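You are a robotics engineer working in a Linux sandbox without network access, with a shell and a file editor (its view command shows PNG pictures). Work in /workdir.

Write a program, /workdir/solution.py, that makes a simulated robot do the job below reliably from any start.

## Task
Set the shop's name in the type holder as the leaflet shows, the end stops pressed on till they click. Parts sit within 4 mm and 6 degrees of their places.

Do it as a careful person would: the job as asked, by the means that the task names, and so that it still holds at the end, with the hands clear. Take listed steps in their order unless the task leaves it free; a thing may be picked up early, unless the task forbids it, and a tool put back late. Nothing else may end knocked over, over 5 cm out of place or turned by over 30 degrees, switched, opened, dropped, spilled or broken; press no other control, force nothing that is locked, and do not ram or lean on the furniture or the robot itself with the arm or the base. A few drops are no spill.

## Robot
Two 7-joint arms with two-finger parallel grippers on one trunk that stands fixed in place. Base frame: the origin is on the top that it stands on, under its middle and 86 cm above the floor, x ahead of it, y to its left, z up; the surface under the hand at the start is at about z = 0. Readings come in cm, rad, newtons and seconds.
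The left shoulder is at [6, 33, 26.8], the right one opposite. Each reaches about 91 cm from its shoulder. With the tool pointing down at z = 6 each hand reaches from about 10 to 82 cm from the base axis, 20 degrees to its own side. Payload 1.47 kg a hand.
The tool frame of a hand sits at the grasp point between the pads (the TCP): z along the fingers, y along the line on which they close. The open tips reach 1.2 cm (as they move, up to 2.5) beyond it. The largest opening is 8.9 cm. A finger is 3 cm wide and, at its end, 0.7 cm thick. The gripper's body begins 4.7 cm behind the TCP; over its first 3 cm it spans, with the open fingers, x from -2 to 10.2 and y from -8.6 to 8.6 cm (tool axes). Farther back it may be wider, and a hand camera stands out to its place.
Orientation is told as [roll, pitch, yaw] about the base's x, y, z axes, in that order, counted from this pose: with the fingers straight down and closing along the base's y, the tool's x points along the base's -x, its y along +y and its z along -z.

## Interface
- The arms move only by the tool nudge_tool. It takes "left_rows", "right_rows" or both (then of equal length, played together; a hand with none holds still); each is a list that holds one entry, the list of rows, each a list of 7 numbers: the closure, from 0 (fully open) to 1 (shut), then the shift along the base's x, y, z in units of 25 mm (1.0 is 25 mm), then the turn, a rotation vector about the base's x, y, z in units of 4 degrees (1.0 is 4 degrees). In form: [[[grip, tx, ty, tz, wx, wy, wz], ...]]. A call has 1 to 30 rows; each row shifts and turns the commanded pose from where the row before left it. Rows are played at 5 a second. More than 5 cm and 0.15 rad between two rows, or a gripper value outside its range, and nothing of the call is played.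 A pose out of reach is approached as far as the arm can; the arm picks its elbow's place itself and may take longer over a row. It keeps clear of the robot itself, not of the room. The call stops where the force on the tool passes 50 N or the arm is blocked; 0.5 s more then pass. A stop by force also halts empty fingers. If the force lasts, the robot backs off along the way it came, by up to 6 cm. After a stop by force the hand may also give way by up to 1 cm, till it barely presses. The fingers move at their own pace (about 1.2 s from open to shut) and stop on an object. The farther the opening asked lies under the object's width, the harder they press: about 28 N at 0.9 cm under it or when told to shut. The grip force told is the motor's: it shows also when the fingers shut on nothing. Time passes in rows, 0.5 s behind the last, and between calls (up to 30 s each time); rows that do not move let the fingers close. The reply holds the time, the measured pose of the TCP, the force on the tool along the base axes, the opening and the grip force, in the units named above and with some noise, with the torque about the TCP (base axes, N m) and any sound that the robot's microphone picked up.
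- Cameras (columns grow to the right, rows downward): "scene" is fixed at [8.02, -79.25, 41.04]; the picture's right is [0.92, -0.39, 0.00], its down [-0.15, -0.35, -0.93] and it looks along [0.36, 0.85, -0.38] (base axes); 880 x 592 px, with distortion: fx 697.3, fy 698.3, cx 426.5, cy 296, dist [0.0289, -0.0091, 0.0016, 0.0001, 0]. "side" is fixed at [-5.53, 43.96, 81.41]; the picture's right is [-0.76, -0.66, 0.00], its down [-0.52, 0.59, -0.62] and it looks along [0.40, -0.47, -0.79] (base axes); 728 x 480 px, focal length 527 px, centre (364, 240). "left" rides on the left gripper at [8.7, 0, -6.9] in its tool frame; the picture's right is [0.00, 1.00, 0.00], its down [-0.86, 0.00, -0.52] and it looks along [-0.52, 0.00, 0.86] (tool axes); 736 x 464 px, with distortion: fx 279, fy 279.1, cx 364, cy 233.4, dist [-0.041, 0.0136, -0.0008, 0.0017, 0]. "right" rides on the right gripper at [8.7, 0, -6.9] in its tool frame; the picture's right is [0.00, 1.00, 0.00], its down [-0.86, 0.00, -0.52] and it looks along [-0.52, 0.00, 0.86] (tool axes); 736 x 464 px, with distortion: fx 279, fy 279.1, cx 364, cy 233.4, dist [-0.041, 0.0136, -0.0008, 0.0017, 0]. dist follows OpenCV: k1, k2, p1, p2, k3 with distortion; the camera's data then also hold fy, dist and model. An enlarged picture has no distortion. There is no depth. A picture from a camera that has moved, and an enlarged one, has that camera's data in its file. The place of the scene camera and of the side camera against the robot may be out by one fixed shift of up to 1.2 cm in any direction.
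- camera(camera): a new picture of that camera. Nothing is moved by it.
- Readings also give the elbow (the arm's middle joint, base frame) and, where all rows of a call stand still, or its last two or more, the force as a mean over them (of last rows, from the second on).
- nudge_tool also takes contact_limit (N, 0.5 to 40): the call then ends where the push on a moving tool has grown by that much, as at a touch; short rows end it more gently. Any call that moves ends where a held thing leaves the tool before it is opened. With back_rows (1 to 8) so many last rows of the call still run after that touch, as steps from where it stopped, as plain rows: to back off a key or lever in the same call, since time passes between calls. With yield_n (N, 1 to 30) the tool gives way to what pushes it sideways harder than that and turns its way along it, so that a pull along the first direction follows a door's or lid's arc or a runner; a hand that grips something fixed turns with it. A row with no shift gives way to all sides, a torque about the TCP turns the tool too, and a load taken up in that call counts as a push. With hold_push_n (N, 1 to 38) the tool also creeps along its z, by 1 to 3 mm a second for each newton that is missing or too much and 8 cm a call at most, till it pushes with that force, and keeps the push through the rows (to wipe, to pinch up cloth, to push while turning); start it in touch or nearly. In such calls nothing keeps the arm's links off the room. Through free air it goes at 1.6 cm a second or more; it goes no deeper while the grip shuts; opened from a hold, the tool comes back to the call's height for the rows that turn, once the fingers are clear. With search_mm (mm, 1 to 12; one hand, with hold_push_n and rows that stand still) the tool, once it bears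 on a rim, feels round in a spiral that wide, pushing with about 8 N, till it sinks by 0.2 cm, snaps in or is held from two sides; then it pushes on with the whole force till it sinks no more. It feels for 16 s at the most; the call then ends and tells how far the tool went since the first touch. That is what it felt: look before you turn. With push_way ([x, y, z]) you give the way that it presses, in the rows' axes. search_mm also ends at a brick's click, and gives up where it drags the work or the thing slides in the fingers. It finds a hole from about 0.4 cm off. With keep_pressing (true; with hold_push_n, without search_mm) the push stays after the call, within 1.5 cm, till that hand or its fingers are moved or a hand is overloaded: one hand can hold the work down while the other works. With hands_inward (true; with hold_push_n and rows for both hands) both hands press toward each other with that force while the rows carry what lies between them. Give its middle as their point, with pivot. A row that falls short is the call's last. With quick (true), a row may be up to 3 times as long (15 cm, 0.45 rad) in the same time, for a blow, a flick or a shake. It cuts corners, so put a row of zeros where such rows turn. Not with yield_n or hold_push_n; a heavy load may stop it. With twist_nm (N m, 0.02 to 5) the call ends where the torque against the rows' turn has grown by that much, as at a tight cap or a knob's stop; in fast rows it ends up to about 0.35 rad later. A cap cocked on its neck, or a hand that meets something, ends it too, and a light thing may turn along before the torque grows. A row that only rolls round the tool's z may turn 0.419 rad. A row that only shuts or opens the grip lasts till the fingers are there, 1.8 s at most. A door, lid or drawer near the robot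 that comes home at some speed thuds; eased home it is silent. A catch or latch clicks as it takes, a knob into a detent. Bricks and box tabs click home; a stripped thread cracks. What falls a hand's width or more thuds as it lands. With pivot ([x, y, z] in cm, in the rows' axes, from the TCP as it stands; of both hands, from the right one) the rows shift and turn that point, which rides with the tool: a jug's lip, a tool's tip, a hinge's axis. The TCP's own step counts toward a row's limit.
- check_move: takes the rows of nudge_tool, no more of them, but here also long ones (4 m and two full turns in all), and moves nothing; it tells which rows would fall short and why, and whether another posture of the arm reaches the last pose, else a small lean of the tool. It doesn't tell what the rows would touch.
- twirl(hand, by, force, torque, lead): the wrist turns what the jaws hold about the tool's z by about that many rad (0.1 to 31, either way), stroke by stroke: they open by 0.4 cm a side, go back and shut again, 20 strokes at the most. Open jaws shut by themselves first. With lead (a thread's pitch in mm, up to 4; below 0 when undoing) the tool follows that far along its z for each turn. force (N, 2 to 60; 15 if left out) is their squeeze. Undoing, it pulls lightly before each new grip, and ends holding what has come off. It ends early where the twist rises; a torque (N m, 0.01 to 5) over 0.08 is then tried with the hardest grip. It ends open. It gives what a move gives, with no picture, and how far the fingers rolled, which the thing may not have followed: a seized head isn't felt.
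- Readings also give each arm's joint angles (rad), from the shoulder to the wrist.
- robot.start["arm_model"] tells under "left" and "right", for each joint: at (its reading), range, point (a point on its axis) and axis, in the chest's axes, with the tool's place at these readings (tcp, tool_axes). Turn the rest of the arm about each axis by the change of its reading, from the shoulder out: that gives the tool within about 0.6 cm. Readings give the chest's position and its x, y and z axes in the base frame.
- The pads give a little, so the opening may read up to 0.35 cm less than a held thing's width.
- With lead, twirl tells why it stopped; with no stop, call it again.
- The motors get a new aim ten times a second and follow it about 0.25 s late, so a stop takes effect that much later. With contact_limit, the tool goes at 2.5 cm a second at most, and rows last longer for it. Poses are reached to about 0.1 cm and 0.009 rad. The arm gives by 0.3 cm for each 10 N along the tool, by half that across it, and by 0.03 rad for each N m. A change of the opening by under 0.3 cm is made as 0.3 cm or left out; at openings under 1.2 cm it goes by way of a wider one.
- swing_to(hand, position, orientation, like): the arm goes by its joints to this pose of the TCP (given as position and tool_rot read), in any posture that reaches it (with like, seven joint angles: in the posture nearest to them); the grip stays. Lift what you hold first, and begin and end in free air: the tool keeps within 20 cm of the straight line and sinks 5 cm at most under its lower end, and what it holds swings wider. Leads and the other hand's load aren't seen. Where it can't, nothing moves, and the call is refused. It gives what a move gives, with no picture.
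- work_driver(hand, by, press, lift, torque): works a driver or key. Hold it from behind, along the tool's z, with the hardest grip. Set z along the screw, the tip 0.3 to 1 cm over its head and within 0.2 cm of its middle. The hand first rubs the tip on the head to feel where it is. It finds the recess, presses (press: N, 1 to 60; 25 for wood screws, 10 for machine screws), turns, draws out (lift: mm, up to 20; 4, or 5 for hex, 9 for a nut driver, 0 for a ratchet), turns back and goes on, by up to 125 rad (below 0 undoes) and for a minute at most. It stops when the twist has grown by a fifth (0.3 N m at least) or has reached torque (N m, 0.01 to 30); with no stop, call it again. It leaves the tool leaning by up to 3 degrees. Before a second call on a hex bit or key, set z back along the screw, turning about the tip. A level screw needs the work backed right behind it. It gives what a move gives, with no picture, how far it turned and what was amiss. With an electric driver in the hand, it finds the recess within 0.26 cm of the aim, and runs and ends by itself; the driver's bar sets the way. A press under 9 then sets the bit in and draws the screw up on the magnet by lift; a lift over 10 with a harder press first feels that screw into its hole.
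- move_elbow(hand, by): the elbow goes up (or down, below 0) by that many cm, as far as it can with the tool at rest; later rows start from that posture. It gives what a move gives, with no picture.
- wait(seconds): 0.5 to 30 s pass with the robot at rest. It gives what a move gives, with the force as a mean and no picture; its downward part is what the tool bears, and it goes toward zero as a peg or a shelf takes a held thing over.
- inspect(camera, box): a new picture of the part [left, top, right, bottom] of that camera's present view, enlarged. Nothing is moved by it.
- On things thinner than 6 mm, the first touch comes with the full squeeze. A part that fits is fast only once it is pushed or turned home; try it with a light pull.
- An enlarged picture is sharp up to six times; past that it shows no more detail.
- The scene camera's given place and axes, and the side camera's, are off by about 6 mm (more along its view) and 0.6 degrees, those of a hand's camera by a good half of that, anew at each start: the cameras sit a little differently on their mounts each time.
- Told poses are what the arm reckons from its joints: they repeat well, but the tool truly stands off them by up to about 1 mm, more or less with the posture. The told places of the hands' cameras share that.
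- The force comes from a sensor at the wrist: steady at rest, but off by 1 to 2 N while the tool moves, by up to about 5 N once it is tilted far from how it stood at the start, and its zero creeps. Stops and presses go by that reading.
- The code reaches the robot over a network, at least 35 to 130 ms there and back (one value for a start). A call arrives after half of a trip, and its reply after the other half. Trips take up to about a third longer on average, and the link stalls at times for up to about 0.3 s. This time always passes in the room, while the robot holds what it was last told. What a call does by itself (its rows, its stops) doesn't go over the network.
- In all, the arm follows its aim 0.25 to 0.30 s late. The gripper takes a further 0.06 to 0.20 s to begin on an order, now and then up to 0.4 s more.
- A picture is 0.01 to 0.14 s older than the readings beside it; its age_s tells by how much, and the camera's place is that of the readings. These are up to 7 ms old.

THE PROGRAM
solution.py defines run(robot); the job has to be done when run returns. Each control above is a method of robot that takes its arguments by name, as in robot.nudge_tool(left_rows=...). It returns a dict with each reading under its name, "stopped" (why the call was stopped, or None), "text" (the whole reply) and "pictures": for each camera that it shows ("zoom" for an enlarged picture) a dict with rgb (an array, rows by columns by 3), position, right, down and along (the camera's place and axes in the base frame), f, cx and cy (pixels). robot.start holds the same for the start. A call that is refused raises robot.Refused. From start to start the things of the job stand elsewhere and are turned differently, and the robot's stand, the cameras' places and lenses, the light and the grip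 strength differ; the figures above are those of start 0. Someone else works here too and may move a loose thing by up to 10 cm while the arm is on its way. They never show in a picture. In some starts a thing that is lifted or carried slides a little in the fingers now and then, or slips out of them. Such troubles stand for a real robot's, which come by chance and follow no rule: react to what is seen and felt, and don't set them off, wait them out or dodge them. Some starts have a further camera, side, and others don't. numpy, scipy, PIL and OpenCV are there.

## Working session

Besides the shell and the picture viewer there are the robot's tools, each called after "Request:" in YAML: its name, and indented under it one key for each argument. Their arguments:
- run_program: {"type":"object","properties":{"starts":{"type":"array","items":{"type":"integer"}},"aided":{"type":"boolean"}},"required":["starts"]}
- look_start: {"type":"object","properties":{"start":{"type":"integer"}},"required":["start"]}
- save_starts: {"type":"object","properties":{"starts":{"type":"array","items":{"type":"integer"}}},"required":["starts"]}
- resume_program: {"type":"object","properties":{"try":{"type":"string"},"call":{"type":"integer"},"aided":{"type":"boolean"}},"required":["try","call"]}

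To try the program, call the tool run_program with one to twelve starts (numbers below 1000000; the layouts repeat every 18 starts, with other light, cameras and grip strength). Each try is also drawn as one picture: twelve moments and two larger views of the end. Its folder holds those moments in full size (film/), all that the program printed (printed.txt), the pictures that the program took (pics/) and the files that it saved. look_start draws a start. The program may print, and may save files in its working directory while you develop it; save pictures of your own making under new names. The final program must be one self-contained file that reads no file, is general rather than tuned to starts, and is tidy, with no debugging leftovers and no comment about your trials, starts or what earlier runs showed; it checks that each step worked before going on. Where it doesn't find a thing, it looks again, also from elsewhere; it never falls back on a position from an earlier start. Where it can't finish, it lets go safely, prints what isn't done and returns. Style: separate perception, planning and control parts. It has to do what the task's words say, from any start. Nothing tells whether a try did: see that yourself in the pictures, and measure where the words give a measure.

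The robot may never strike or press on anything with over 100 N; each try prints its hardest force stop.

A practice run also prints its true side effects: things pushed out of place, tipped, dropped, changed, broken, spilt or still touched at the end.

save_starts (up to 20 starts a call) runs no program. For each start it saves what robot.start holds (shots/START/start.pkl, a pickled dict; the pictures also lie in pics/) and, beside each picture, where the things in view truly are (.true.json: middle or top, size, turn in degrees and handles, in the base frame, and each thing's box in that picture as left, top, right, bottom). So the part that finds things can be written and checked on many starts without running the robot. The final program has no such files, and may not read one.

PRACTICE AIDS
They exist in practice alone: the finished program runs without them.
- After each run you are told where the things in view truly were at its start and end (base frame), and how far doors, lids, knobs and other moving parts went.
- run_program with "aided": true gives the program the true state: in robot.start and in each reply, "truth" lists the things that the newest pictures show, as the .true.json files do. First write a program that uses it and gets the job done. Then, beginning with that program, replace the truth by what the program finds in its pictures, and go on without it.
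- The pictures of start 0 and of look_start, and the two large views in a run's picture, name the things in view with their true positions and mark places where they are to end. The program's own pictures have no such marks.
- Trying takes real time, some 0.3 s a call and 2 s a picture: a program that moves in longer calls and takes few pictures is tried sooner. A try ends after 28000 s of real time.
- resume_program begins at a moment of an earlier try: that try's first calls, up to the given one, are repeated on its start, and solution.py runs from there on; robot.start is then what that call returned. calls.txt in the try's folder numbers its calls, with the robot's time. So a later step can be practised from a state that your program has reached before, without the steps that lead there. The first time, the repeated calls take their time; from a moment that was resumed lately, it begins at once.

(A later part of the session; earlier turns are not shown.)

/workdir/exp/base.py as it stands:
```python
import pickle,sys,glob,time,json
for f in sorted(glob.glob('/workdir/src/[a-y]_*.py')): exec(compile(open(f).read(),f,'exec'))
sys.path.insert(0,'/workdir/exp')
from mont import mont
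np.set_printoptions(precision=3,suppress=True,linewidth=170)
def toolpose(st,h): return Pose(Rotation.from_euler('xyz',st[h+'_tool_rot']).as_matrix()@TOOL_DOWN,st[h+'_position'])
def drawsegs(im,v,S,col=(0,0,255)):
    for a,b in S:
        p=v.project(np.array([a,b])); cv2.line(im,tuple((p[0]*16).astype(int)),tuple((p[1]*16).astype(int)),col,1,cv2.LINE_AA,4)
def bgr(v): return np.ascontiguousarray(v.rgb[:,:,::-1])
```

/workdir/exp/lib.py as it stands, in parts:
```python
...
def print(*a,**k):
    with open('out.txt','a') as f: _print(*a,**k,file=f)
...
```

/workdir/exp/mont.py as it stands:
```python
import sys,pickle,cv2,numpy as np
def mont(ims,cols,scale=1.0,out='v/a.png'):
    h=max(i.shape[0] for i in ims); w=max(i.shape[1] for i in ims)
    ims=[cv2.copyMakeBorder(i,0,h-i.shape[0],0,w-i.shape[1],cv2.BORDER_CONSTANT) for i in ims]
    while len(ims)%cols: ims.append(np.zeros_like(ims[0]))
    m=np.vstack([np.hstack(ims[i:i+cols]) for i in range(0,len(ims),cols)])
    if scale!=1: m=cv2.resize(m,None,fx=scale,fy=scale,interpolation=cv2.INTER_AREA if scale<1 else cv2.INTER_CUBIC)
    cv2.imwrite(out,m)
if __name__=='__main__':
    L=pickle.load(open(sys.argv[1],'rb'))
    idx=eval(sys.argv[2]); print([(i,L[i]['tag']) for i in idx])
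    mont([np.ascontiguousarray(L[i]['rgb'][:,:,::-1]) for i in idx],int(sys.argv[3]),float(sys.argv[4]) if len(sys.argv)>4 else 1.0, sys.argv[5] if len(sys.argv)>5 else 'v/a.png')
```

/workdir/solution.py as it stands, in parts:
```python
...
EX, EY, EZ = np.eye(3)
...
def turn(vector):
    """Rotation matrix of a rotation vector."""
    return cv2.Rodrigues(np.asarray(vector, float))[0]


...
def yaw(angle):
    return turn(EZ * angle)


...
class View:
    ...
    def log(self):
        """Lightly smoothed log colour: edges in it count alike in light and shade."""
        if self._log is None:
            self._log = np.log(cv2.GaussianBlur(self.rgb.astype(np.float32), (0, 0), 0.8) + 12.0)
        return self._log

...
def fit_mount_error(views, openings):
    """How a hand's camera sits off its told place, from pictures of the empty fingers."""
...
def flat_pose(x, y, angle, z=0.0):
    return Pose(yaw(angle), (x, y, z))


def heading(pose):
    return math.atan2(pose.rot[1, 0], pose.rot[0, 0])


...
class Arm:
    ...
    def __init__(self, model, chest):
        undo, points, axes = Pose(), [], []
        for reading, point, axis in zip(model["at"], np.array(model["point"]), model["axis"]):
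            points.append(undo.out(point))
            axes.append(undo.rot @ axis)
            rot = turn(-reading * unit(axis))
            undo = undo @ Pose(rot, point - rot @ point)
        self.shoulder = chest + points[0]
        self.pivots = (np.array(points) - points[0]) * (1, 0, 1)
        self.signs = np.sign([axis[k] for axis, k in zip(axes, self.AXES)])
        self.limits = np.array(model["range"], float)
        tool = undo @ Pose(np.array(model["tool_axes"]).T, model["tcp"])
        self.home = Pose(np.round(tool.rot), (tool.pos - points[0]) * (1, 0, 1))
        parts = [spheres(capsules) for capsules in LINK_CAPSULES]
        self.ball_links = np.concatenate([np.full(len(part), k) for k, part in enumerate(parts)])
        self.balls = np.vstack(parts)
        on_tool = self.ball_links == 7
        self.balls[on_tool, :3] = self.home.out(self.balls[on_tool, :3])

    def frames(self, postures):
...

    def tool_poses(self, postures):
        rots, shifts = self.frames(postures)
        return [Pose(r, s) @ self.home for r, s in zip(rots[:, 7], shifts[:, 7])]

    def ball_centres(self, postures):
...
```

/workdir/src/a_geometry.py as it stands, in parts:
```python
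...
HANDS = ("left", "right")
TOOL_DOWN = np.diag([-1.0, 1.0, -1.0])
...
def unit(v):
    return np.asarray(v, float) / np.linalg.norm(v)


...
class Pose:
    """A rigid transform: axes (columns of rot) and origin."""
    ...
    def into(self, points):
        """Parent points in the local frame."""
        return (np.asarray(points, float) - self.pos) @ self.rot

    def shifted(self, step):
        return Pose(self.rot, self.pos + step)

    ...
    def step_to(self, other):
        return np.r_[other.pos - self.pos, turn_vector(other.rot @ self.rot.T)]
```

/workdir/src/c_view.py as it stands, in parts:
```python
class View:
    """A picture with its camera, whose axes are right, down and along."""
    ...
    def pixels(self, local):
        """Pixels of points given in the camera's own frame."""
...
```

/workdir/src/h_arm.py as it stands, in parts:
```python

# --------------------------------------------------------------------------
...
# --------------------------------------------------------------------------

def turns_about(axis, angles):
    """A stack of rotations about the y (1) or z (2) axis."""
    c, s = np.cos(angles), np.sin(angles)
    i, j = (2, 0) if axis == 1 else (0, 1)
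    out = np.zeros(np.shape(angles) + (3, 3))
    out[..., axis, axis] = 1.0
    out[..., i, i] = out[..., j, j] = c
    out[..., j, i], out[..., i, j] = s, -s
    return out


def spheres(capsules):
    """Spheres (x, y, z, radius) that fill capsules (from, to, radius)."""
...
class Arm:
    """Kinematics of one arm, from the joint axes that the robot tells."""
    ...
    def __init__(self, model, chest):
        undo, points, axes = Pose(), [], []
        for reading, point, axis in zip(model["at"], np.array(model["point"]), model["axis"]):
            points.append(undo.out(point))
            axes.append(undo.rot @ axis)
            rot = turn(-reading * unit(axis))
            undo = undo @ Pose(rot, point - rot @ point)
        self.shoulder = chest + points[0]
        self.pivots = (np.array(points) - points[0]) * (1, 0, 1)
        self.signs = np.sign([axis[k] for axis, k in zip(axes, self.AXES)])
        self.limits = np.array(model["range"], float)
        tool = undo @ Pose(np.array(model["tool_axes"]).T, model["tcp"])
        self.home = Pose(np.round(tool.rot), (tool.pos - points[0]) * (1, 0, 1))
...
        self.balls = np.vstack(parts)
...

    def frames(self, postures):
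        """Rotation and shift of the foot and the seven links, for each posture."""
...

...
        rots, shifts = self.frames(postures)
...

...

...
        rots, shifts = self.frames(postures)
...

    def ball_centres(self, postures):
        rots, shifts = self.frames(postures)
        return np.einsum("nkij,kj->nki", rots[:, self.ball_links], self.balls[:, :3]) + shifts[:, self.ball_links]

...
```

View /workdir/v/a.png

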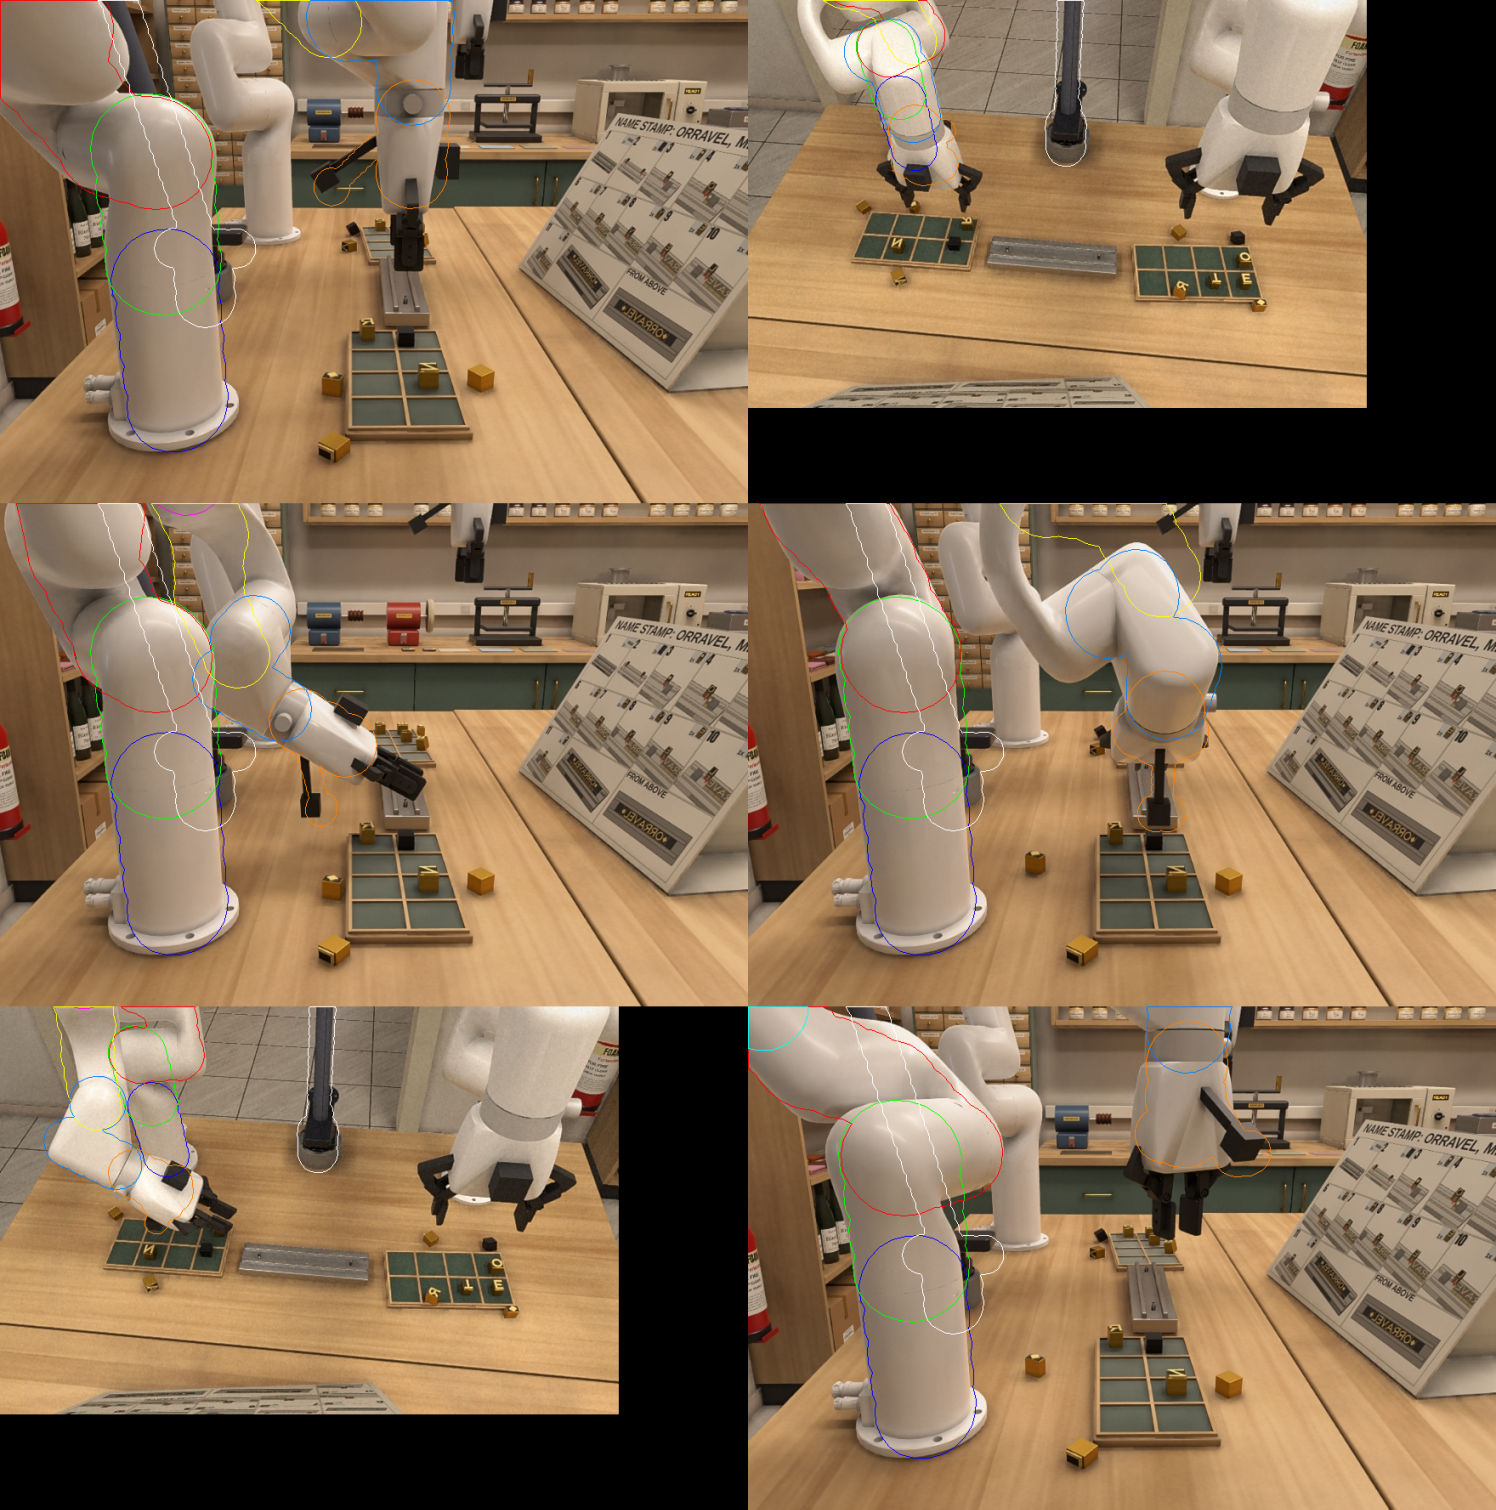

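```bash
cd /workdir
cat > src/b_facts.py <<'E'


# --------------------------------------------------------------------------
# What is known beforehand: the robot's shape, the parts and the leaflet's steps
# --------------------------------------------------------------------------

CAMERA_MOUNT = Pose([[0.0, -0.8563, -0.5164], [1.0, 0.0, 0.0], [0.0, -0.5164, 0.8563]], (8.675, 0.0, -6.89))
FULL_OPENING = 8.89
FINGER_HALF_WIDTH = 1.56

# Capsules (from, to, radius) of the foot and the links, from the shoulder, with the arm straight up.
LINK_CAPSULES = (
    [((0, 0, -24), (0, 0, -12), 4.9)],
    [((0, 0, -10), (0, 0, 0), 5.0)],
    [((0, 0, 0), (0, 7, 0), 5.0), ((0, 7, 0), (0, 7, 9), 4.6), ((0, 7, 9), (0, 0, 13), 4.6),
     ((0, 0, 13), (0, 0, 19), 4.6)],
    [((0, 0, 21), (5.25, 0, 29.3), 4.6)],
    [((5.25, 0, 29.3), (5.25, 6, 29.3), 4.4), ((5.25, 6, 29.3), (-2.5, 0, 42), 4.2),
     ((-2.5, 0, 42), (-2.5, 0, 46), 4.0)],
    [((-2.5, 0, 48), (-2.5, 0, 52), 4.0), ((-2.5, 0, 52), (-2.5, -6, 57), 3.0),
     ((-2.5, -6, 57), (-2.5, -4, 63.55), 3.5)],
    [((-2.5, -2, 63.55), (-2.5, 1, 63.55), 3.9), ((-10.1, 0, 63), (-10.1, 0, 70), 4.3)],
)
# The gripper's round parts and its camera, in tool axes.
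HAND_CAPSULES = [((0, 0, -15), (0, 0, -10), 4.0), ((4, 0, -12), (8.7, 0, -7.5), 1.2),
                 ((8.8, -0.6, -7.4), (8.8, 0.6, -7.4), 1.8)]
MAST_CAPSULES = [((0, 0, 0), (0, 0, 6), 4.7), ((-4, 0, 8), (5, 0, 8), 3.0), ((0, 0, 8), (-13, 0, 70), 3.0)]
FLANGE_RADIUS = 6.4

HOLDER_HALF = np.array([11.68, 3.03])
HOLDER_FLOOR = 2.2
RAIL_TOP = 3.0
RAIL_Y = (1.09, 1.72)
PIN_X = 8.45
PIN_TOP = 3.2
TRAY_HALF = np.array([11.3, 6.1])
TRAY_FLOOR = 1.0
TRAY_TOP = 1.3
LEAFLET_HALF_WIDTH = 21.0
LEAFLET_LEAN = 0.55

# A piece's own axes: x along the line, y up the letter, z out of its face (a stop: away from its hole).
STOP, DIAMOND = "end stop", "diamond"
BODY_DEPTH = 2.12
RELIEF = 0.2
WIDTHS = {STOP: 2.0, DIAMOND: 1.25, "L": 1.4, "E": 1.6, "T": 1.6, "R": 1.7, "N": 1.8, "V": 1.85, "O": 2.0, "A": 2.05}
# The leaflet's line in the order of its steps. It runs along the holder's -x, with the label on the -y side.
LINE = (DIAMOND, "O", "R", "R", "A", "V", "E", "L", DIAMOND)


def body_half(name):
    return np.array([WIDTHS[name], BODY_DEPTH, 2.0 if name == STOP else 2.1]) / 2


def finger_tip(opening):
    """How far the tips reach beyond the TCP; the fingers swing on 5.5 cm links."""
    return 5.5 * math.sqrt(1 - ((opening / 2 - 0.9) / 5.5) ** 2) - 3.004


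def hand_boxes(opening, inward=0.0):
    """Centres and half sizes of boxes round the fingers and the palm, in tool axes."""
    tip, half = finger_tip(opening), opening / 2
    low, high = [(-2.4, -5.3, -10.0), (-5.5, -2.2, -12.0)], [(2.4, 5.3, -4.7), (-2.5, 2.2, -8.0)]
    for near, far, thick in ((0.0, 0.8, 0.95), (0.8, 2.0, 1.5), (2.0, 4.0, 2.4), (4.0, tip + 9.0, 4.1)):
        for inner, outer in ((half - inward, half + thick), (-half - thick, inward - half)):
            low.append((-FINGER_HALF_WIDTH, inner, tip - far))
            high.append((FINGER_HALF_WIDTH, outer, tip - near))
    return np.add(low, high) / 2, np.subtract(high, low) / 2
E
python3 - <<'E'
s=open('/workdir/src/h_arm.py').read()
s=s.replace('''

def turns_about(axis, angles):''','''

# --------------------------------------------------------------------------
# Planning: kinematics, clearance and routes
# --------------------------------------------------------------------------

def turns_about(axis, angles):''',1)
s=s.replace('''        parts = [spheres(capsules) for capsules in LINK_CAPSULES]
        self.ball_links = np.concatenate([np.full(len(part), k) for k, part in enumerate(parts)])
        self.balls = np.vstack(parts)
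        on_tool = self.ball_links == 7
        self.balls[on_tool, :3] = self.home.out(self.balls[on_tool, :3])
''','''        parts = [spheres(capsules) for capsules in (*LINK_CAPSULES, HAND_CAPSULES)]
        parts[7][:, :3] = self.home.out(parts[7][:, :3])
        self.ball_links = links = np.concatenate([np.full(len(part), k) for k, part in enumerate(parts)])
        self.balls = np.vstack(parts)
        may_meet = np.zeros((8, 8), bool)
        may_meet[:2, 5:] = may_meet[2:5, 7] = may_meet[2, 6] = True
        self.ball_pairs = np.nonzero(may_meet[links[:, None], links])
''')
s=s.replace('''    def tool_poses(self, postures):
        rots, shifts = self.frames(postures)
        return [Pose(r, s) @ self.home for r, s in zip(rots[:, 7], shifts[:, 7])]
''','''    def tools(self, postures):
        """The tool's axes and place, for each posture."""
        rots, shifts = self.frames(postures)
        return rots[:, 7] @ self.home.rot, rots[:, 7] @ self.home.pos + shifts[:, 7]

    def tool(self, posture):
        rots, places = self.tools(posture)
        return Pose(rots[0], places[0])

    def strain(self, postures):
        """A cost that grows near joint limits, with a straight wrist and with a low elbow."""
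        slack = np.minimum(postures - self.limits[:, 0], self.limits[:, 1] - postures)
        rots, shifts = self.frames(postures)
        elbow = rots[:, 3] @ self.pivots[3] + shifts[:, 3] - self.shoulder
        return (6 * np.maximum(0.35 - slack, 0).sum(1) + 4 * np.maximum(0.5 - postures[:, 5], 0)
                + 0.15 * np.maximum(24 - elbow[:, 2], 0) + 0.5 * np.abs(postures[:, 2]) + 0.3 * np.abs(postures[:, 4]))
''')
open('/workdir/src/h_arm.py','w').write(s)
E
cat > src/i_space.py <<'E'


class Boxes:
    """Oriented boxes, given as (pose, half sizes)."""

    def __init__(self, items):
        self.rot = np.array([pose.rot for pose, _ in items])
        self.pos = np.array([pose.pos for pose, _ in items])
        self.half = np.array([half for _, half in items], float)

    def distances(self, points):
        """Signed distance of each point from each box."""
        local = np.einsum("...mi,mij->...mj", points[..., None, :] - self.pos, self.rot, optimize=True)
        return box_distance(local, self.half)

    def gaps(self, rots, places, centres, halves, enough=3.0):
        """For each frame (rots, places), the least gap between these boxes and boxes fixed in that frame."""
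        placed = np.einsum("nij,kj->nki", rots, centres) + places[:, None]
        near = self.distances(placed) - np.linalg.norm(halves, axis=1)[:, None] < enough
        frame, own, other = np.nonzero(near)
        relative = np.swapaxes(rots[frame], 1, 2) @ self.rot[other]
        offset = np.einsum("pi,pij->pj", self.pos[other] - placed[frame, own], rots[frame])
        theirs, mine = np.swapaxes(relative, 1, 2), np.broadcast_to(np.eye(3), relative.shape)
        crossed = np.cross(mine[:, :, None], theirs[:, None]).reshape(-1, 9, 3) + 1e-6
        axes = np.concatenate([mine, theirs, crossed / np.linalg.norm(crossed, axis=2, keepdims=True)], 1)
        apart = (np.abs(axes @ offset[..., None]) - np.abs(axes) @ halves[own, :, None]
                 - np.abs(axes @ relative) @ self.half[other, :, None])
        gaps = np.full(len(rots), enough)
        np.minimum.at(gaps, frame, apart.max(axis=(1, 2), initial=-np.inf))
        return gaps


def box_distance(local, half):
    outside = np.abs(local) - half
    return np.linalg.norm(np.maximum(outside, 0), axis=-1) + np.minimum(outside.max(-1), 0)


def ball_gaps(centres, radii, balls):
    """For each set of centres, the least gap to the fixed balls."""
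    square = (centres ** 2).sum(-1)[..., None] + (balls[:, :3] ** 2).sum(-1) - 2 * centres @ balls[:, :3].T
    return (np.sqrt(np.maximum(square, 0)) - radii[:, None] - balls[:, 3]).min(axis=(1, 2))


class Space:
    """The free space of one arm among the room's boxes, the mast and the other arm."""

    HAND_BALLS = spheres(HAND_CAPSULES)
    JOINT_WEIGHTS = np.array([1.0, 1.0, 0.7, 0.7, 0.5, 0.5, 0.3])
    ARM_GAP = 0.7
    ROUTE_GAP = 1.5

    def __init__(self, arm, room, other_arm, other_posture):
        self.arm = arm
        self.room = Boxes(room)
        other_hand = other_arm.tool(other_posture).out([(0, y, -2) for y in (-4, 0, 4)])
        self.fixed = np.vstack([spheres(MAST_CAPSULES), np.c_[other_hand, np.full(3, 5.5)],
                                np.c_[other_arm.ball_centres(other_posture)[0], other_arm.balls[:, 3] + 1.0]])
        self.foot = arm.balls[arm.ball_links < 2] + np.r_[arm.shoulder, 0.0]

    def finger_gaps(self, rots, places, opening, inward=0.0, enough=3.0):
        """Clearance of the fingers and the palm at each tool pose."""
        centres, halves = hand_boxes(opening, inward)
        balls = np.vstack([self.fixed, self.foot])
        balls = balls[np.linalg.norm(balls[:, None, :3] - places, axis=2).min(1) < 24]
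        local = np.einsum("nbi,nij->nbj", balls[:, :3] - places[:, None], rots)
        robot = box_distance(local[:, :, None] - centres, halves) - balls[:, 3:] - self.ARM_GAP
        return np.minimum(self.room.gaps(rots, places, centres, halves, enough), robot.min(axis=(1, 2), initial=enough))

    def body_gaps(self, rots, places):
        """Clearance of the gripper's body and camera at each tool pose."""
        centres = np.einsum("nij,kj->nki", rots, self.HAND_BALLS[:, :3]) + places[:, None]
        radii = self.HAND_BALLS[:, 3]
        return np.minimum((self.room.distances(centres).min(-1) - radii).min(1),
                          ball_gaps(centres, radii, np.vstack([self.fixed, self.foot])))

    def arm_gaps(self, postures):
        """Clearance of the links and the gripper's body in each posture."""
        centres, radii = self.arm.ball_centres(postures), self.arm.balls[:, 3]
        moving = self.arm.ball_links >= 2
        a, b = self.arm.ball_pairs
        own = (np.linalg.norm(centres[:, a] - centres[:, b], axis=2) - radii[a] - radii[b]).min(1)
        room = (self.room.distances(centres[:, moving]).min(-1) - radii[moving]).min(1)
        return np.minimum.reduce([own, room, ball_gaps(centres[:, moving], radii[moving], self.fixed)])

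    def postures(self, tool, near, count=1):
        """The best few clear postures for a tool pose that differ from one another, with their costs."""
        options = self.arm.postures(tool)
        costs = self.arm.strain(options) + 0.5 * np.abs(options - near) @ self.JOINT_WEIGHTS
        order = np.argsort(costs)[:240:2]
        options, costs = options[order], costs[order]
        chosen = []
        for first in range(0, len(options), 30):
            batch = slice(first, first + 30)
            gaps = self.arm_gaps(options[batch])
            rated = costs[batch] + 0.5 * np.maximum(2.5 - gaps, 0)
            for k in np.argsort(rated):
                posture = options[batch][k]
                if gaps[k] > self.ARM_GAP and all(np.abs(posture - other).max() > 0.6 for other, _ in chosen):
                    chosen.append((posture, rated[k]))
                    if len(chosen) == count:
                        return chosen
        return chosen

    def follow(self, posture, tool):
        """The clear posture for a tool pose close by, or None where the arm would have to swing round."""
        options = self.arm.postures(tool, margin=0.04)
        change = np.linalg.norm(options - posture, axis=1)
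        order = [k for k in np.argsort(change)[:4] if change[k] < 0.9]
        clear = [k for k, gap in zip(order, self.arm_gaps(options[order])) if gap > self.ARM_GAP] if order else []
        return options[clear[0]] if clear else None

    def _gaps(self, postures, opening, load):
        rots, places = self.arm.tools(postures)
        gaps = np.minimum(self.arm_gaps(postures), self.finger_gaps(rots, places, opening, enough=2.0))
        if load is not None:
            pose, half = load
            held = self.room.gaps(rots @ pose.rot, rots @ pose.pos + places, np.zeros((1, 3)), half[None], 2.0)
            gaps = np.minimum(gaps, held)
        return gaps

    def _leg_is_clear(self, a, b, opening, load):
        count = int(np.abs(b - a) @ self.JOINT_WEIGHTS / 0.06) + 3
        gaps = self._gaps(np.linspace(a, b, count), opening, load)
        steps = np.arange(count) * 0.1 - 0.25
        return np.all(gaps > np.minimum(np.minimum(gaps[0] + steps, gaps[-1] + steps[::-1]), self.ROUTE_GAP))

    def route(self, start, goal, opening, load=None):
        """Postures that lead to the goal by straight, clear joint moves; None if none is found."""
        random = np.random.default_rng(0)
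        sides, ends = ([[start]], [[goal]]), (start, goal)
        if self._leg_is_clear(start, goal, opening, load):
            return self._short_legs([start, goal])
        for spread in (0.12, 0.25, 0.4, 0.6, 0.8):
            share = random.uniform(0.0, 1.0, (80, 1))
            vias = ends[0] + share * (ends[1] - ends[0]) + random.normal(0, spread, (80, 7))
            vias = np.clip(vias, self.arm.limits[:, 0] + 0.15, self.arm.limits[:, 1] - 0.15)
            vias = vias[self._gaps(vias, opening, load) > 1.9]
            detour = sum(np.linalg.norm((vias - end) * self.JOINT_WEIGHTS, axis=1) for end in ends)
            for via in vias[np.argsort(detour + 0.02 * self.arm.tools(vias)[1][:, 2])[:10]]:
                links = [next((chain for chain in chains[:6] if self._leg_is_clear(chain[-1], via, opening, load)), None)
                         for chains in sides]
                if links[0] and links[1]:
                    return self._short_legs(links[0] + [via] + links[1][::-1])
                for chains, link in zip(sides, links):
                    if link:
                        chains.insert(1, link + [via])
        return None

    def _short_legs(self, path):
        """The path without its start, its legs split till the tool keeps near a straight line in each."""
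        out = []
        for a, b in zip(path, path[1:]):
            places = self.arm.tools(np.linspace(a, b, 11))[1]
            astray = np.linalg.norm(places - np.linspace(places[0], places[-1], 11), axis=1).max()
            if astray > 12 or places[:, 2].min() < min(places[0, 2], places[-1, 2]) - 3:
                out += self._short_legs([a, (a + b) / 2, b])
            else:
                out.append(b)
        return out

    def sees(self, eye, point, radius):
        """Whether nothing stands between the eye and a ball round the point."""
        way = unit(eye - point)
        steps = np.arange(radius + 0.3, np.linalg.norm(eye - point), 0.5)
        line = point + steps[:, None] * way
        return (self.room.distances(line).min() > 0.9 * min(radius, 1.3)
                and ball_gaps(line[None], np.full(len(line), radius), np.vstack([self.fixed, self.foot]))[0] > 0)
E
cat > src/m_rig.py <<'E'


# --------------------------------------------------------------------------
# Control: the robot's controls in terms of poses
# --------------------------------------------------------------------------

class Setback(Exception):
    """A step didn't go as planned; the job looks again and carries on."""


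class Rig:
    def __init__(self, robot):
        self.robot = robot
        self.state = robot.start
        chest = np.array(self.state["chest position"])
        self.arms = {hand: Arm(self.state["arm_model"][hand], chest) for hand in HANDS}
        self.aim = {hand: self.tool(hand) for hand in HANDS}
        self.closure = dict.fromkeys(HANDS, 0.0)
        self.mount_error = {hand: Pose() for hand in HANDS}
        self.lens = {hand: View(self.state["pictures"][hand]) for hand in HANDS}

    def tool(self, hand):
        rot = Rotation.from_euler("xyz", self.state[hand + "_tool_rot"]).as_matrix() @ TOOL_DOWN
        return Pose(rot, self.state[hand + "_position"])

    def joints(self, hand):
        return np.array(self.state[hand + "_joint angles"])

    def opening(self, hand):
        return self.state[hand + "_opening"]

    def holds(self, hand):
        return self.state[hand + "_gripper_force"] > 5.0 and self.opening(hand) > 0.8

    def swing(self, hand, posture):
        """A straight joint move; False if it was refused, was stopped or ended in another posture."""
        tool = self.arms[hand].tool(posture)
        angles = Rotation.from_matrix(tool.rot @ TOOL_DOWN).as_euler("xyz")
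        try:
            self.state = self.robot.swing_to(hand=hand, position=tool.pos.tolist(), orientation=angles.tolist(),
                                             like=posture.tolist())
        except self.robot.Refused:
            return False
        self.aim[hand] = self.tool(hand) if self.state["stopped"] else tool
        return not self.state["stopped"] and np.abs(self.joints(hand) - posture).max() < 0.35

    def rows(self, hand, goal, stride):
        step = self.aim[hand].step_to(goal)
        count = min(30, int(max(np.linalg.norm(step[:3]) / stride, np.linalg.norm(step[3:]) / 0.1)) + 1)
        return [[self.closure[hand], *(step[:3] / 2.5 / count), *(np.degrees(step[3:]) / 4 / count)]] * count

    def play(self, hand, rows, goal=None, **options):
        """Plays rows that lead to the goal; returns why they were stopped, if they were."""
        self.state = self.robot.nudge_tool(**{hand + "_rows": [np.array(rows, float).tolist()]}, **options)
        stopped = self.state["stopped"]
        reached = goal is not None and not stopped and np.linalg.norm(self.tool(hand).pos - goal.pos) < 0.3
        self.aim[hand] = goal if reached else self.tool(hand)
        return stopped

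    def move(self, hand, goal, stride=1.5, **options):
        return self.play(hand, self.rows(hand, goal, stride), goal, **options)

    def shift(self, hand, step, stride=1.5, **options):
        return self.move(hand, self.aim[hand].shifted(step), stride, **options)

    def press(self, hand, force, **options):
        """Presses straight down with this force."""
        still = [[self.closure[hand], 0, 0, 0, 0, 0, 0]] * 6
        return self.play(hand, still, hold_push_n=force, push_way=[0, 0, -1], **options)

    def can_move(self, hand, goal):
        reply = self.robot.check_move(**{hand + "_rows": [np.array(self.rows(hand, goal, 1.5), float).tolist()]})
        return "fall short" not in reply["text"]

    def grip(self, hand, opening):
        closure = float(np.clip(1 - opening / FULL_OPENING, 0, 1))
        if closure != self.closure[hand]:
            self.closure[hand] = closure
            self.play(hand, [[closure, 0, 0, 0, 0, 0, 0]] * 2, self.aim[hand])

    def picture(self, hand):
        return View(self.robot.camera(camera=hand)["pictures"][hand], self.mount_error[hand])

    def enlarged(self, hand, box, corrected=True):
        picture = self.robot.inspect(camera=hand, box=[int(round(v)) for v in box])["pictures"]["zoom"]
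        return View(picture, self.mount_error[hand] if corrected else None)

    def close_up(self, hand, point, radius):
        """An enlarged picture of the ball round this point."""
        lens = self.lens[hand]
        local = (self.tool(hand) @ CAMERA_MOUNT @ self.mount_error[hand]).into(point)
        size = np.array([lens.width, lens.height], float)
        half = size / 2 * np.clip(2 * radius * lens.focal[0] / local[2] / lens.height, 1 / 6, 1)
        middle = np.clip(lens.pixels(local), half, size - half)
        return self.enlarged(hand, [*(middle - half), *(middle + half)])
E
python3 - <<'E'
import pickle,glob
for s in range(18):
    d=pickle.load(open(f'/workdir/shots/{s}/start.pkl','rb'))
    print(s,d['left_position'],d['right_position'],d['left_tool_rot'],[ (round(d['pictures'][h]['f']),round(d['pictures'][h]['cx']),round(d['pictures'][h]['cy'])) for h in ('left','right')])
E
```

```text
0 [46.17, 26.78, 25.61] [42.77, -17.69, 25.14] [-0.003, -0.002, 0.0] [(279, 364, 233), (279, 364, 233)]
1 [40.14, 23.08, 29.62] [47.69, -12.98, 26.86] [0.0, 0.0, 0.002] [(279, 364, 233), (279, 364, 233)]
2 [36.36, 14.48, 32.35] [36.47, -14.08, 33.66] [0.0, 0.0, 0.0] [(279, 364, 233), (279, 364, 233)]
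3 [38.92, 4.2, 32.78] [50.55, -43.0, 30.43] [0.0, 0.0, 0.0] [(279, 364, 233), (279, 364, 233)]
4 [41.72, 20.13, 28.33] [35.84, -15.79, 35.09] [-0.002, 0.0, 0.0] [(279, 364, 233), (279, 364, 233)]
5 [42.56, 18.07, 26.11] [43.68, -15.29, 28.31] [0.0, 0.0, 0.0] [(279, 364, 233), (279, 364, 233)]
6 [44.23, 13.58, 27.73] [43.19, -31.43, 25.25] [0.002, 0.002, -0.004] [(279, 364, 233), (279, 364, 233)]
7 [46.05, 4.44, 24.79] [39.72, -29.1, 28.11] [0.0, 0.0, 0.0] [(279, 364, 233), (279, 364, 233)]
8 [33.37, 32.03, 34.97] [49.17, -8.57, 31.31] [0.003, 0.0, -0.002] [(279, 364, 233), (279, 364, 233)]
9 [41.3, 20.87, 28.29] [44.72, -11.63, 28.77] [0.0, 0.0, 0.0] [(279, 364, 233), (279, 364, 233)]
10 [40.0, 23.2, 29.94] [37.48, -11.46, 29.8] [0.002, 0.002, 0.0] [(279, 364, 233), (279, 364, 233)]
11 [39.11, 24.78, 30.35] [38.74, -5.49, 29.57] [0.0, -0.002, 0.0] [(279, 364, 233), (279, 364, 233)]
12 [46.26, -1.33, 34.46] [36.61, -51.68, 35.39] [-0.002, -0.002, 0.0] [(279, 364, 233), (279, 364, 233)]
13 [42.45, 18.44, 31.0] [40.25, -22.87, 27.52] [0.0, 0.0, 0.0] [(279, 364, 233), (279, 364, 233)]
14 [39.32, 24.31, 28.41] [43.73, -15.12, 25.33] [-0.002, 0.0, -0.002] [(279, 364, 233), (279, 364, 233)]
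15 [41.98, 19.49, 31.19] [36.76, -13.56, 34.47] [0.0, 0.0, 0.0] [(279, 364, 233), (279, 364, 233)]
16 [44.4, 27.82, 25.57] [44.46, -12.97, 27.13] [0.0, 0.0, 0.002] [(279, 364, 233), (279, 364, 233)]
17 [43.46, 23.04, 32.94] [38.27, -8.13, 34.89] [-0.002, 0.0, 0.002] [(279, 364, 233), (279, 364, 233)]
```

```bash
cd /workdir && df -h . | tail -1 && cat > src/g_bench.py <<'E'


# --------------------------------------------------------------------------
# What has been found on the bench
# --------------------------------------------------------------------------

class Piece:
    """A piece of type or an end stop. Until it has been measured, it has no name and a generous box."""

    def __init__(self, spot, dark):
        self.dark = dark
        self.name = None
        self.pose = Pose(pos=spot)
        self.half = np.array([1.4, 1.4, 1.4])
        self.sights = []
        self.place = None

    def box(self):
        if self.name in (None, STOP):
            return self.pose, self.half
        return self.pose @ Pose(pos=EZ * RELIEF / 2), self.half + EZ * RELIEF / 2


class Bench:
    def __init__(self, feet):
        self.feet = feet
        self.leaflet = None
        self.holder = None
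        self.trays = []
        self.pieces = []
        self.surveyed = False

    def fixtures(self):
        """Boxes (pose, half sizes) of all that is not a piece."""
        boxes = [(Pose(pos=(30, 0, -50)), (150, 150, 50)), (Pose(pos=(90, 0, 0)), (26, 100, 24))]
        for foot in self.feet:
            boxes += [(flat_pose(*foot[:2], k * math.pi / 4), (FLANGE_RADIUS, 2.65, 1.2)) for k in range(4)]
        if self.leaflet is not None:
            face = self.leaflet @ Pose(turn(EY * LEAFLET_LEAN))
            boxes.append((face @ Pose(pos=(5.0, 0, 15.0)), (6.0, LEAFLET_HALF_WIDTH + 2.0, 17.0)))
        boxes += [(flat_pose(*tray.pos[:2], heading(tray)), (*(TRAY_HALF + 0.1), TRAY_TOP)) for tray in self.trays]
        if self.holder is not None:
            boxes.append((self.holder, (*(HOLDER_HALF + 0.1), HOLDER_FLOOR)))
            for side in (-1, 1):
                boxes.append((self.holder @ Pose(pos=(0, side * np.mean(RAIL_Y), 0)),
                              (HOLDER_HALF[0], np.ptp(RAIL_Y) / 2, RAIL_TOP)))
                boxes.append((self.holder @ Pose(pos=(side * PIN_X, 0, 0)), (0.3, 0.3, PIN_TOP)))
        if not self.surveyed:
            boxes.append((Pose(pos=(30, 0, 0)), (30, 60, 4.5)))
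        return boxes

    def boxes(self, without=None):
        return self.fixtures() + [piece.box() for piece in self.pieces if piece is not without]
E
cat > src/j_views.py <<'E'


# --------------------------------------------------------------------------
# Planning: where to look from
# --------------------------------------------------------------------------

CAMERA_SLANT = math.acos(CAMERA_MOUNT.rot[2, 2])


def direction(azimuth, slant):
    """A unit vector that leans from straight up by slant, toward azimuth."""
    return np.array([math.cos(azimuth) * math.sin(slant), math.sin(azimuth) * math.sin(slant), math.cos(slant)])


def upright_tool(azimuth, pitch=0.0):
    """Tool axes with the fingers down and the camera toward azimuth; pitch lowers the camera's side."""
    return yaw(azimuth) @ turn(EY * pitch) @ np.diag([1.0, -1.0, -1.0])


def viewpoints(space, near, point, azimuth, slant, distance, radius=1.8, leeway=0.8):
    """Postures from which the hand's camera sees a point from about this direction, best first."""
    options = itertools.product(np.array([0, -0.33, 0.33, -0.67, 0.67, -1, 1]) * leeway, (0, -0.2, -0.4),
                                (0, 5, 10), (0, -0.55, 0.55, -1.05, 1.05))
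    options = sorted((3 * abs(a) + 5 * abs(b) + 0.15 * c + 0.7 * abs(d), a, b, c, d) for a, b, c, d in options)
    found = []
    for cost, round_by, steeper, farther, askew in options:
        while found and found[0][0] < cost + 2.5:
            yield found.pop(0)[1]
        eye = point + (distance + farther) * direction(azimuth + round_by, slant + steeper)
        if space.sees(eye, point, radius):
            rot = upright_tool(azimuth + round_by + askew, (slant + steeper - CAMERA_SLANT) * math.cos(askew))
            tool = Pose(rot, eye - rot @ CAMERA_MOUNT.pos)
            if space.body_gaps(rot[None], tool.pos[None])[0] > 2 and space.finger_gaps(
                    rot[None], tool.pos[None], FULL_OPENING)[0] > 2:
                found += [(cost + effort, posture) for posture, effort in space.postures(tool, near)]
                found.sort(key=lambda item: item[0])
    yield from (posture for _, posture in found)
E
cat > exp/common.py <<'E'

import pickle, time
_print=print
def print(*a,**k):
    with open('out.txt','a') as f: _print(*a,**k,file=f)
def truth_bench(things,feet):
    b=Bench(feet); b.surveyed=True
    for t in things:
        c=np.array(t['centre']); a=math.radians(t['yaw'])
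        if t['name']=='type holder': b.holder=flat_pose(c[0],c[1],a)
        elif t['name'] in('type tray','type board'): b.trays.append(flat_pose(c[0],c[1],a))
        elif t['name']=='leaflet': b.leaflet=flat_pose(c[0],c[1],a+math.pi/2)@Pose(pos=(-9.65,0,0))
        elif max(t['size'])<3:
            p=Piece(c,t['name']=='end stop'); p.truth=t; b.pieces.append(p)
    return b
def pack(v,**k):
    return dict(png=cv2.imencode('.png',v.rgb)[1],focal=v.focal,centre=v.centre,dist=v.dist,rot=v.pose.rot,pos=v.pose.pos,**k)
def unpack(d):
    v=View.__new__(View); v.rgb=cv2.imdecode(d['png'],1); v.height,v.width=v.rgb.shape[:2]
    v.focal,v.centre,v.dist=d['focal'],d['centre'],d['dist']; v.pose=Pose(d['rot'],d['pos']); v._log=None
    return v
E
cat > exp/e6.py <<'E'
def run(robot):
    rig=Rig(robot); log=[]
    things=list(robot.start['truth'])
    bench=truth_bench(things,[rig.arms[h].shoulder for h in HANDS])
    other={'left':'right','right':'left'}; side={'left':1,'right':-1}
    def space(h,without=None): return Space(rig.arms[h],bench.boxes(without),rig.arms[other[h]],rig.joints(other[h]))
    def go(h,q):
        t0=time.process_time(); path=space(h).route(rig.joints(h),q,rig.opening(h)); t1=time.process_time()
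        if path is None: print('  no route',round(t1-t0,2)); return False
        for p in path:
            t=rig.state['t']
            if not rig.swing(h,p): print('  swing failed',p.round(2),rig.joints(h),rig.state['stopped']); return False
        if len(path)>1: print('  legs',len(path),round(t1-t0,2))
        return True
    def goto(h,tool):
        for q,c in space(h).postures(tool,rig.joints(h),3):
            if go(h,q): return True
        print('goto failed',h,tool.pos)
    def park(h): goto(h,Pose(upright_tool(math.pi),(33,52*side[h],24)))
    for h in sorted(HANDS,key=lambda h:-side[h]*rig.tool(h).pos[1]): park(h)
    for h in HANDS:
        s=side[h]
        goto(h,Pose(upright_tool(math.pi),(36,50*s,14)))
        V=[rig.enlarged(h,b,False) for b in ([131,255,315,371],[413,255,597,371])]; O=[rig.opening(h)]*2
        rig.grip(h,3.0); V.append(rig.enlarged(h,[272,250,456,366],False)); O.append(rig.opening(h))
        rig.mount_error[h],sh=fit_mount_error(V,O); print('calib',h,rig.mount_error[h].pos.round(2),round(sh,2))
        for v,o in zip(V,O): log.append(pack(v,tag='calib',hand=h,opening=o))
        rig.grip(h,FULL_OPENING)
        for name,az,eye in(('D',math.pi,(18,20*s,33)),('B',-s*math.pi/2,(27,0,33)),('A',0,(44,28*s,33)),('C',s*math.pi/2,(27,52*s,33))):
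            rot=upright_tool(az)
            if goto(h,Pose(rot,np.array(eye)-rot@CAMERA_MOUNT.pos)):
                log.append(pack(rig.picture(h),tag='over'+name,hand=h,truth=rig.state.get('truth')))
        for k,p in enumerate(bench.pieces):
            if (p.pose.pos[1]>0)!=(s>0): continue
            n=4 if p.dark else 3
            for i in range(n):
                az=math.pi+0.5+k+i*2*math.pi/n
                t0=time.process_time()
                for q in itertools.islice(viewpoints(space(h,p),rig.joints(h),p.pose.pos,az,0.85 if p.dark else 0.72,22),4):
                    t1=time.process_time()
                    if go(h,q):
                        v=rig.close_up(h,p.pose.pos,2.8); d=v.pose.pos-p.pose.pos
                        log.append(pack(v,tag='piece',hand=h,k=k,truth=p.truth,err=rig.arms[h].tool(q).step_to(rig.tool(h))))
                        if t1-t0>.5: print('  slow view',p.truth['name'],round(t1-t0,2))
                        break
                else: print('no view',p.truth['name'],p.pose.pos,i)
        if s<0:
            H=bench.holder
            for az in (math.pi/2,-math.pi/2):
                for q in itertools.islice(viewpoints(space(h),rig.joints(h),H.pos+EZ*3,heading(H)+az,0.6,27,radius=3),4):
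                    if go(h,q): log.append(pack(rig.close_up(h,H.pos+EZ*2,9.5),tag='holder',hand=h)); break
        park(h)
    print('t',rig.state['t'],'cpu',time.process_time())
    pickle.dump(dict(log=log,truth=things),open('data.pkl','wb'))
E
cat src/[a-y]_*.py exp/common.py exp/e6.py > solution.py && python3 -c "import solution"
```

```text
/dev/vda        252G  1.7G   80G   3% /
```

Request:
run_program:
  starts: [0,2]
  aided: true

```text
start 0: the program ran to its end; ended at 211 s after 118 calls; force stops 0; side effects: none; picture: runs/010_start0/film.png
truly, at the start (base frame, cm): type holder middle [28.7, -2.6, 1.7], turned -48.0 degrees; diamond type middle [36.6, 32.0, 1.2], turned -170.0 degrees; letter l type middle [24.4, -35.2, 1.2], turned -145.0 degrees; letter e type middle [21.7, 27.9, 0.8], turned -129.0 degrees; letter v type middle [31.3, 21.9, 2.3], turned -18.0 degrees; letter a type middle [31.6, -35.4, 2.3], turned 30.0 degrees; letter r type middle [21.5, 16.4, 1.1], turned 95.0 degrees; letter r type middle [31.2, -16.2, 0.9], turned -139.0 degrees; letter o type middle [21.0, 34.0, 1.0], turned -49.0 degrees; diamond type middle [37.4, -28.4, 1.5], turned 128.0 degrees; end stop middle [27.1, 33.6, 2.0], turned -50.0 degrees; end stop middle [34.5, -23.1, 1.4], turned -74.0 degrees; letter t type middle [32.7, 27.5, 2.2], turned -86.0 degrees; leaflet middle [62.3, -6.1, 13.3], turned -83.0 degrees; letter n type middle [32.4, -29.1, 2.2], turned -61.0 degrees; type tray middle [30.0, 24.6, 0.7], turned -87.0 degrees
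truly, at the end (base frame, cm): type holder middle [28.7, -2.6, 1.7], turned -48.0 degrees; diamond type middle [36.6, 32.0, 1.2], turned -170.0 degrees; letter l type middle [24.4, -35.2, 1.2], turned -145.0 degrees; letter e type middle [21.7, 27.9, 0.8], turned -129.0 degrees; letter v type middle [31.3, 21.9, 2.3], turned -18.0 degrees; letter a type middle [31.6, -35.4, 2.3], turned 30.0 degrees; letter r type middle [21.5, 16.4, 1.1], turned 95.0 degrees; letter r type middle [31.2, -16.2, 0.9], turned -139.0 degrees; letter o type middle [21.0, 34.0, 1.0], turned -49.0 degrees; diamond type middle [37.4, -28.4, 1.5], turned 128.0 degrees; end stop middle [27.1, 33.6, 2.0], turned -50.0 degrees; end stop middle [34.5, -23.1, 1.4], turned -74.0 degrees; letter n type middle [32.4, -29.1, 2.2], turned -61.0 degrees; letter t type middle [32.7, 27.5, 2.2], turned -86.0 degrees; type board middle [28.6, -28.2, 0.7], turned -61.0 degrees; type tray middle [30.0, 24.6, 0.7], turned -87.0 degrees

start 2: the program ran to its end; ended at 222 s after 119 calls; force stops 0; side effects: none; picture: runs/010_start2/film.png
truly, at the start (base frame, cm): type holder middle [18.8, -5.1, 1.7], turned 46.0 degrees; diamond type middle [12.7, 23.5, 1.2], turned -180.0 degrees; letter l type middle [11.1, -41.7, 0.7], turned 10.0 degrees; letter e type middle [17.7, 13.3, 2.2], turned 1.0 degrees; letter v type middle [21.9, 13.9, 2.2], turned 38.0 degrees; letter a type middle [28.7, -29.2, 1.1], turned 82.0 degrees; letter r type middle [21.4, 30.1, 2.2], turned -165.0 degrees; letter r type middle [14.5, -37.3, 2.4], turned 139.0 degrees; letter o type middle [14.7, 7.2, 1.1], turned -2.0 degrees; diamond type middle [26.8, -37.9, 1.2], turned 13.0 degrees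; end stop middle [28.2, 18.7, 1.0], turned -100.0 degrees; end stop middle [12.8, -22.8, 1.0], turned 173.0 degrees; leaflet middle [53.2, 7.6, 13.3], turned -89.0 degrees; letter t type middle [22.8, 23.9, 2.2], turned -90.0 degrees; type tray middle [20.0, 21.2, 0.7], turned -90.0 degrees; letter n type middle [22.7, -32.9, 2.2], turned -95.0 degrees
truly, at the end (base frame, cm): type holder middle [18.8, -5.1, 1.7], turned 46.0 degrees; diamond type middle [12.7, 23.5, 1.2], turned -180.0 degrees; letter l type middle [11.1, -41.7, 0.7], turned 10.0 degrees; letter e type middle [17.7, 13.3, 2.2], turned 1.0 degrees; letter v type middle [21.9, 13.9, 2.2], turned 38.0 degrees; letter a type middle [28.7, -29.2, 1.1], turned 82.0 degrees; letter r type middle [21.4, 30.1, 2.2], turned -165.0 degrees; letter r type middle [14.5, -37.3, 2.4], turned 139.0 degrees; letter o type middle [14.7, 7.2, 1.1], turned -2.0 degrees; diamond type middle [26.8, -37.9, 1.2], turned 13.0 degrees; end stop middle [28.2, 18.7, 1.0], turned -100.0 degrees; end stop middle [12.8, -22.8, 1.0], turned 173.0 degrees; letter n type middle [22.7, -32.9, 2.2], turned -95.0 degrees; type board middle [20.2, -30.0, 0.7], turned -95.0 degrees; letter t type middle [22.8, 23.9, 2.2], turned -90.0 degrees; type tray middle [20.0, 21.2, 0.7], turned -90.0 degrees
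```

```bash
cd /workdir; cat runs/010_start0/out.txt; echo; cat runs/010_start2/out.txt; ls -la runs/010_start2 | head -20; cat >> exp/base.py <<'E'
_src=open('/workdir/exp/common.py').read().replace("def print(*a,**k):","def _p2(*a,**k):")
exec(_src)
def data(s):
    return pickle.load(open(sorted(glob.glob(f'/workdir/runs/*_start{s}/data.pkl'))[-1],'rb'))
E
cat > exp/m.py <<'E'
exec(open('exp/base.py').read())
D=data(2)
mont([bgr(unpack(d)) for d in D['log'] if d['tag'].startswith('over')]+[bgr(unpack(d)) for d in D['log'] if d['tag']=='holder'],3,.7)
D=data(0)
mont([bgr(unpack(d))[:,136:600] for d in D['log'] if d['tag']=='piece'],9,.4,'v/b.png')
print(np.abs([d['err'] for d in D['log'] if d['tag']=='piece']).max(0))
E
python3 exp/m.py
```

```text
calib left [ 0.15 -0.17 -0.24] 1.0
calib right [ 0.24 -0.02  0.4 ] 0.99
t 211.2 cpu 4.268138068

calib left [0.22 0.31 0.39] 1.0
calib right [-0.08 -0.27 -0.82] 1.0
  legs 2 0.03
t 222.3 cpu 5.405911689
total 22888
drwxr-xr-x  4 agent agent     4096 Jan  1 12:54 .
drwxr-xr-x 13 agent agent     4096 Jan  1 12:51 ..
-rw-r--r--  1 agent agent     2283 Jan  1  1970 calls.txt
-rw-r--r--  1 agent agent 21801848 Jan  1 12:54 data.pkl
drwxr-xr-x  2 agent agent     4096 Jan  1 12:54 film
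-rw-r--r--  1 agent agent  1561267 Jan  1  1970 film.png
-rw-r--r--  1 agent agent      106 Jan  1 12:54 out.txt
drwxr-xr-x  2 agent agent     4096 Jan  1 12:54 pics
-rw-r--r--  1 agent agent        0 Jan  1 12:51 printed.txt
-rw-r--r--  1 agent agent    42603 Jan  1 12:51 solution.py
[0.096 0.087 0.068 0.005 0.004 0.005]
```

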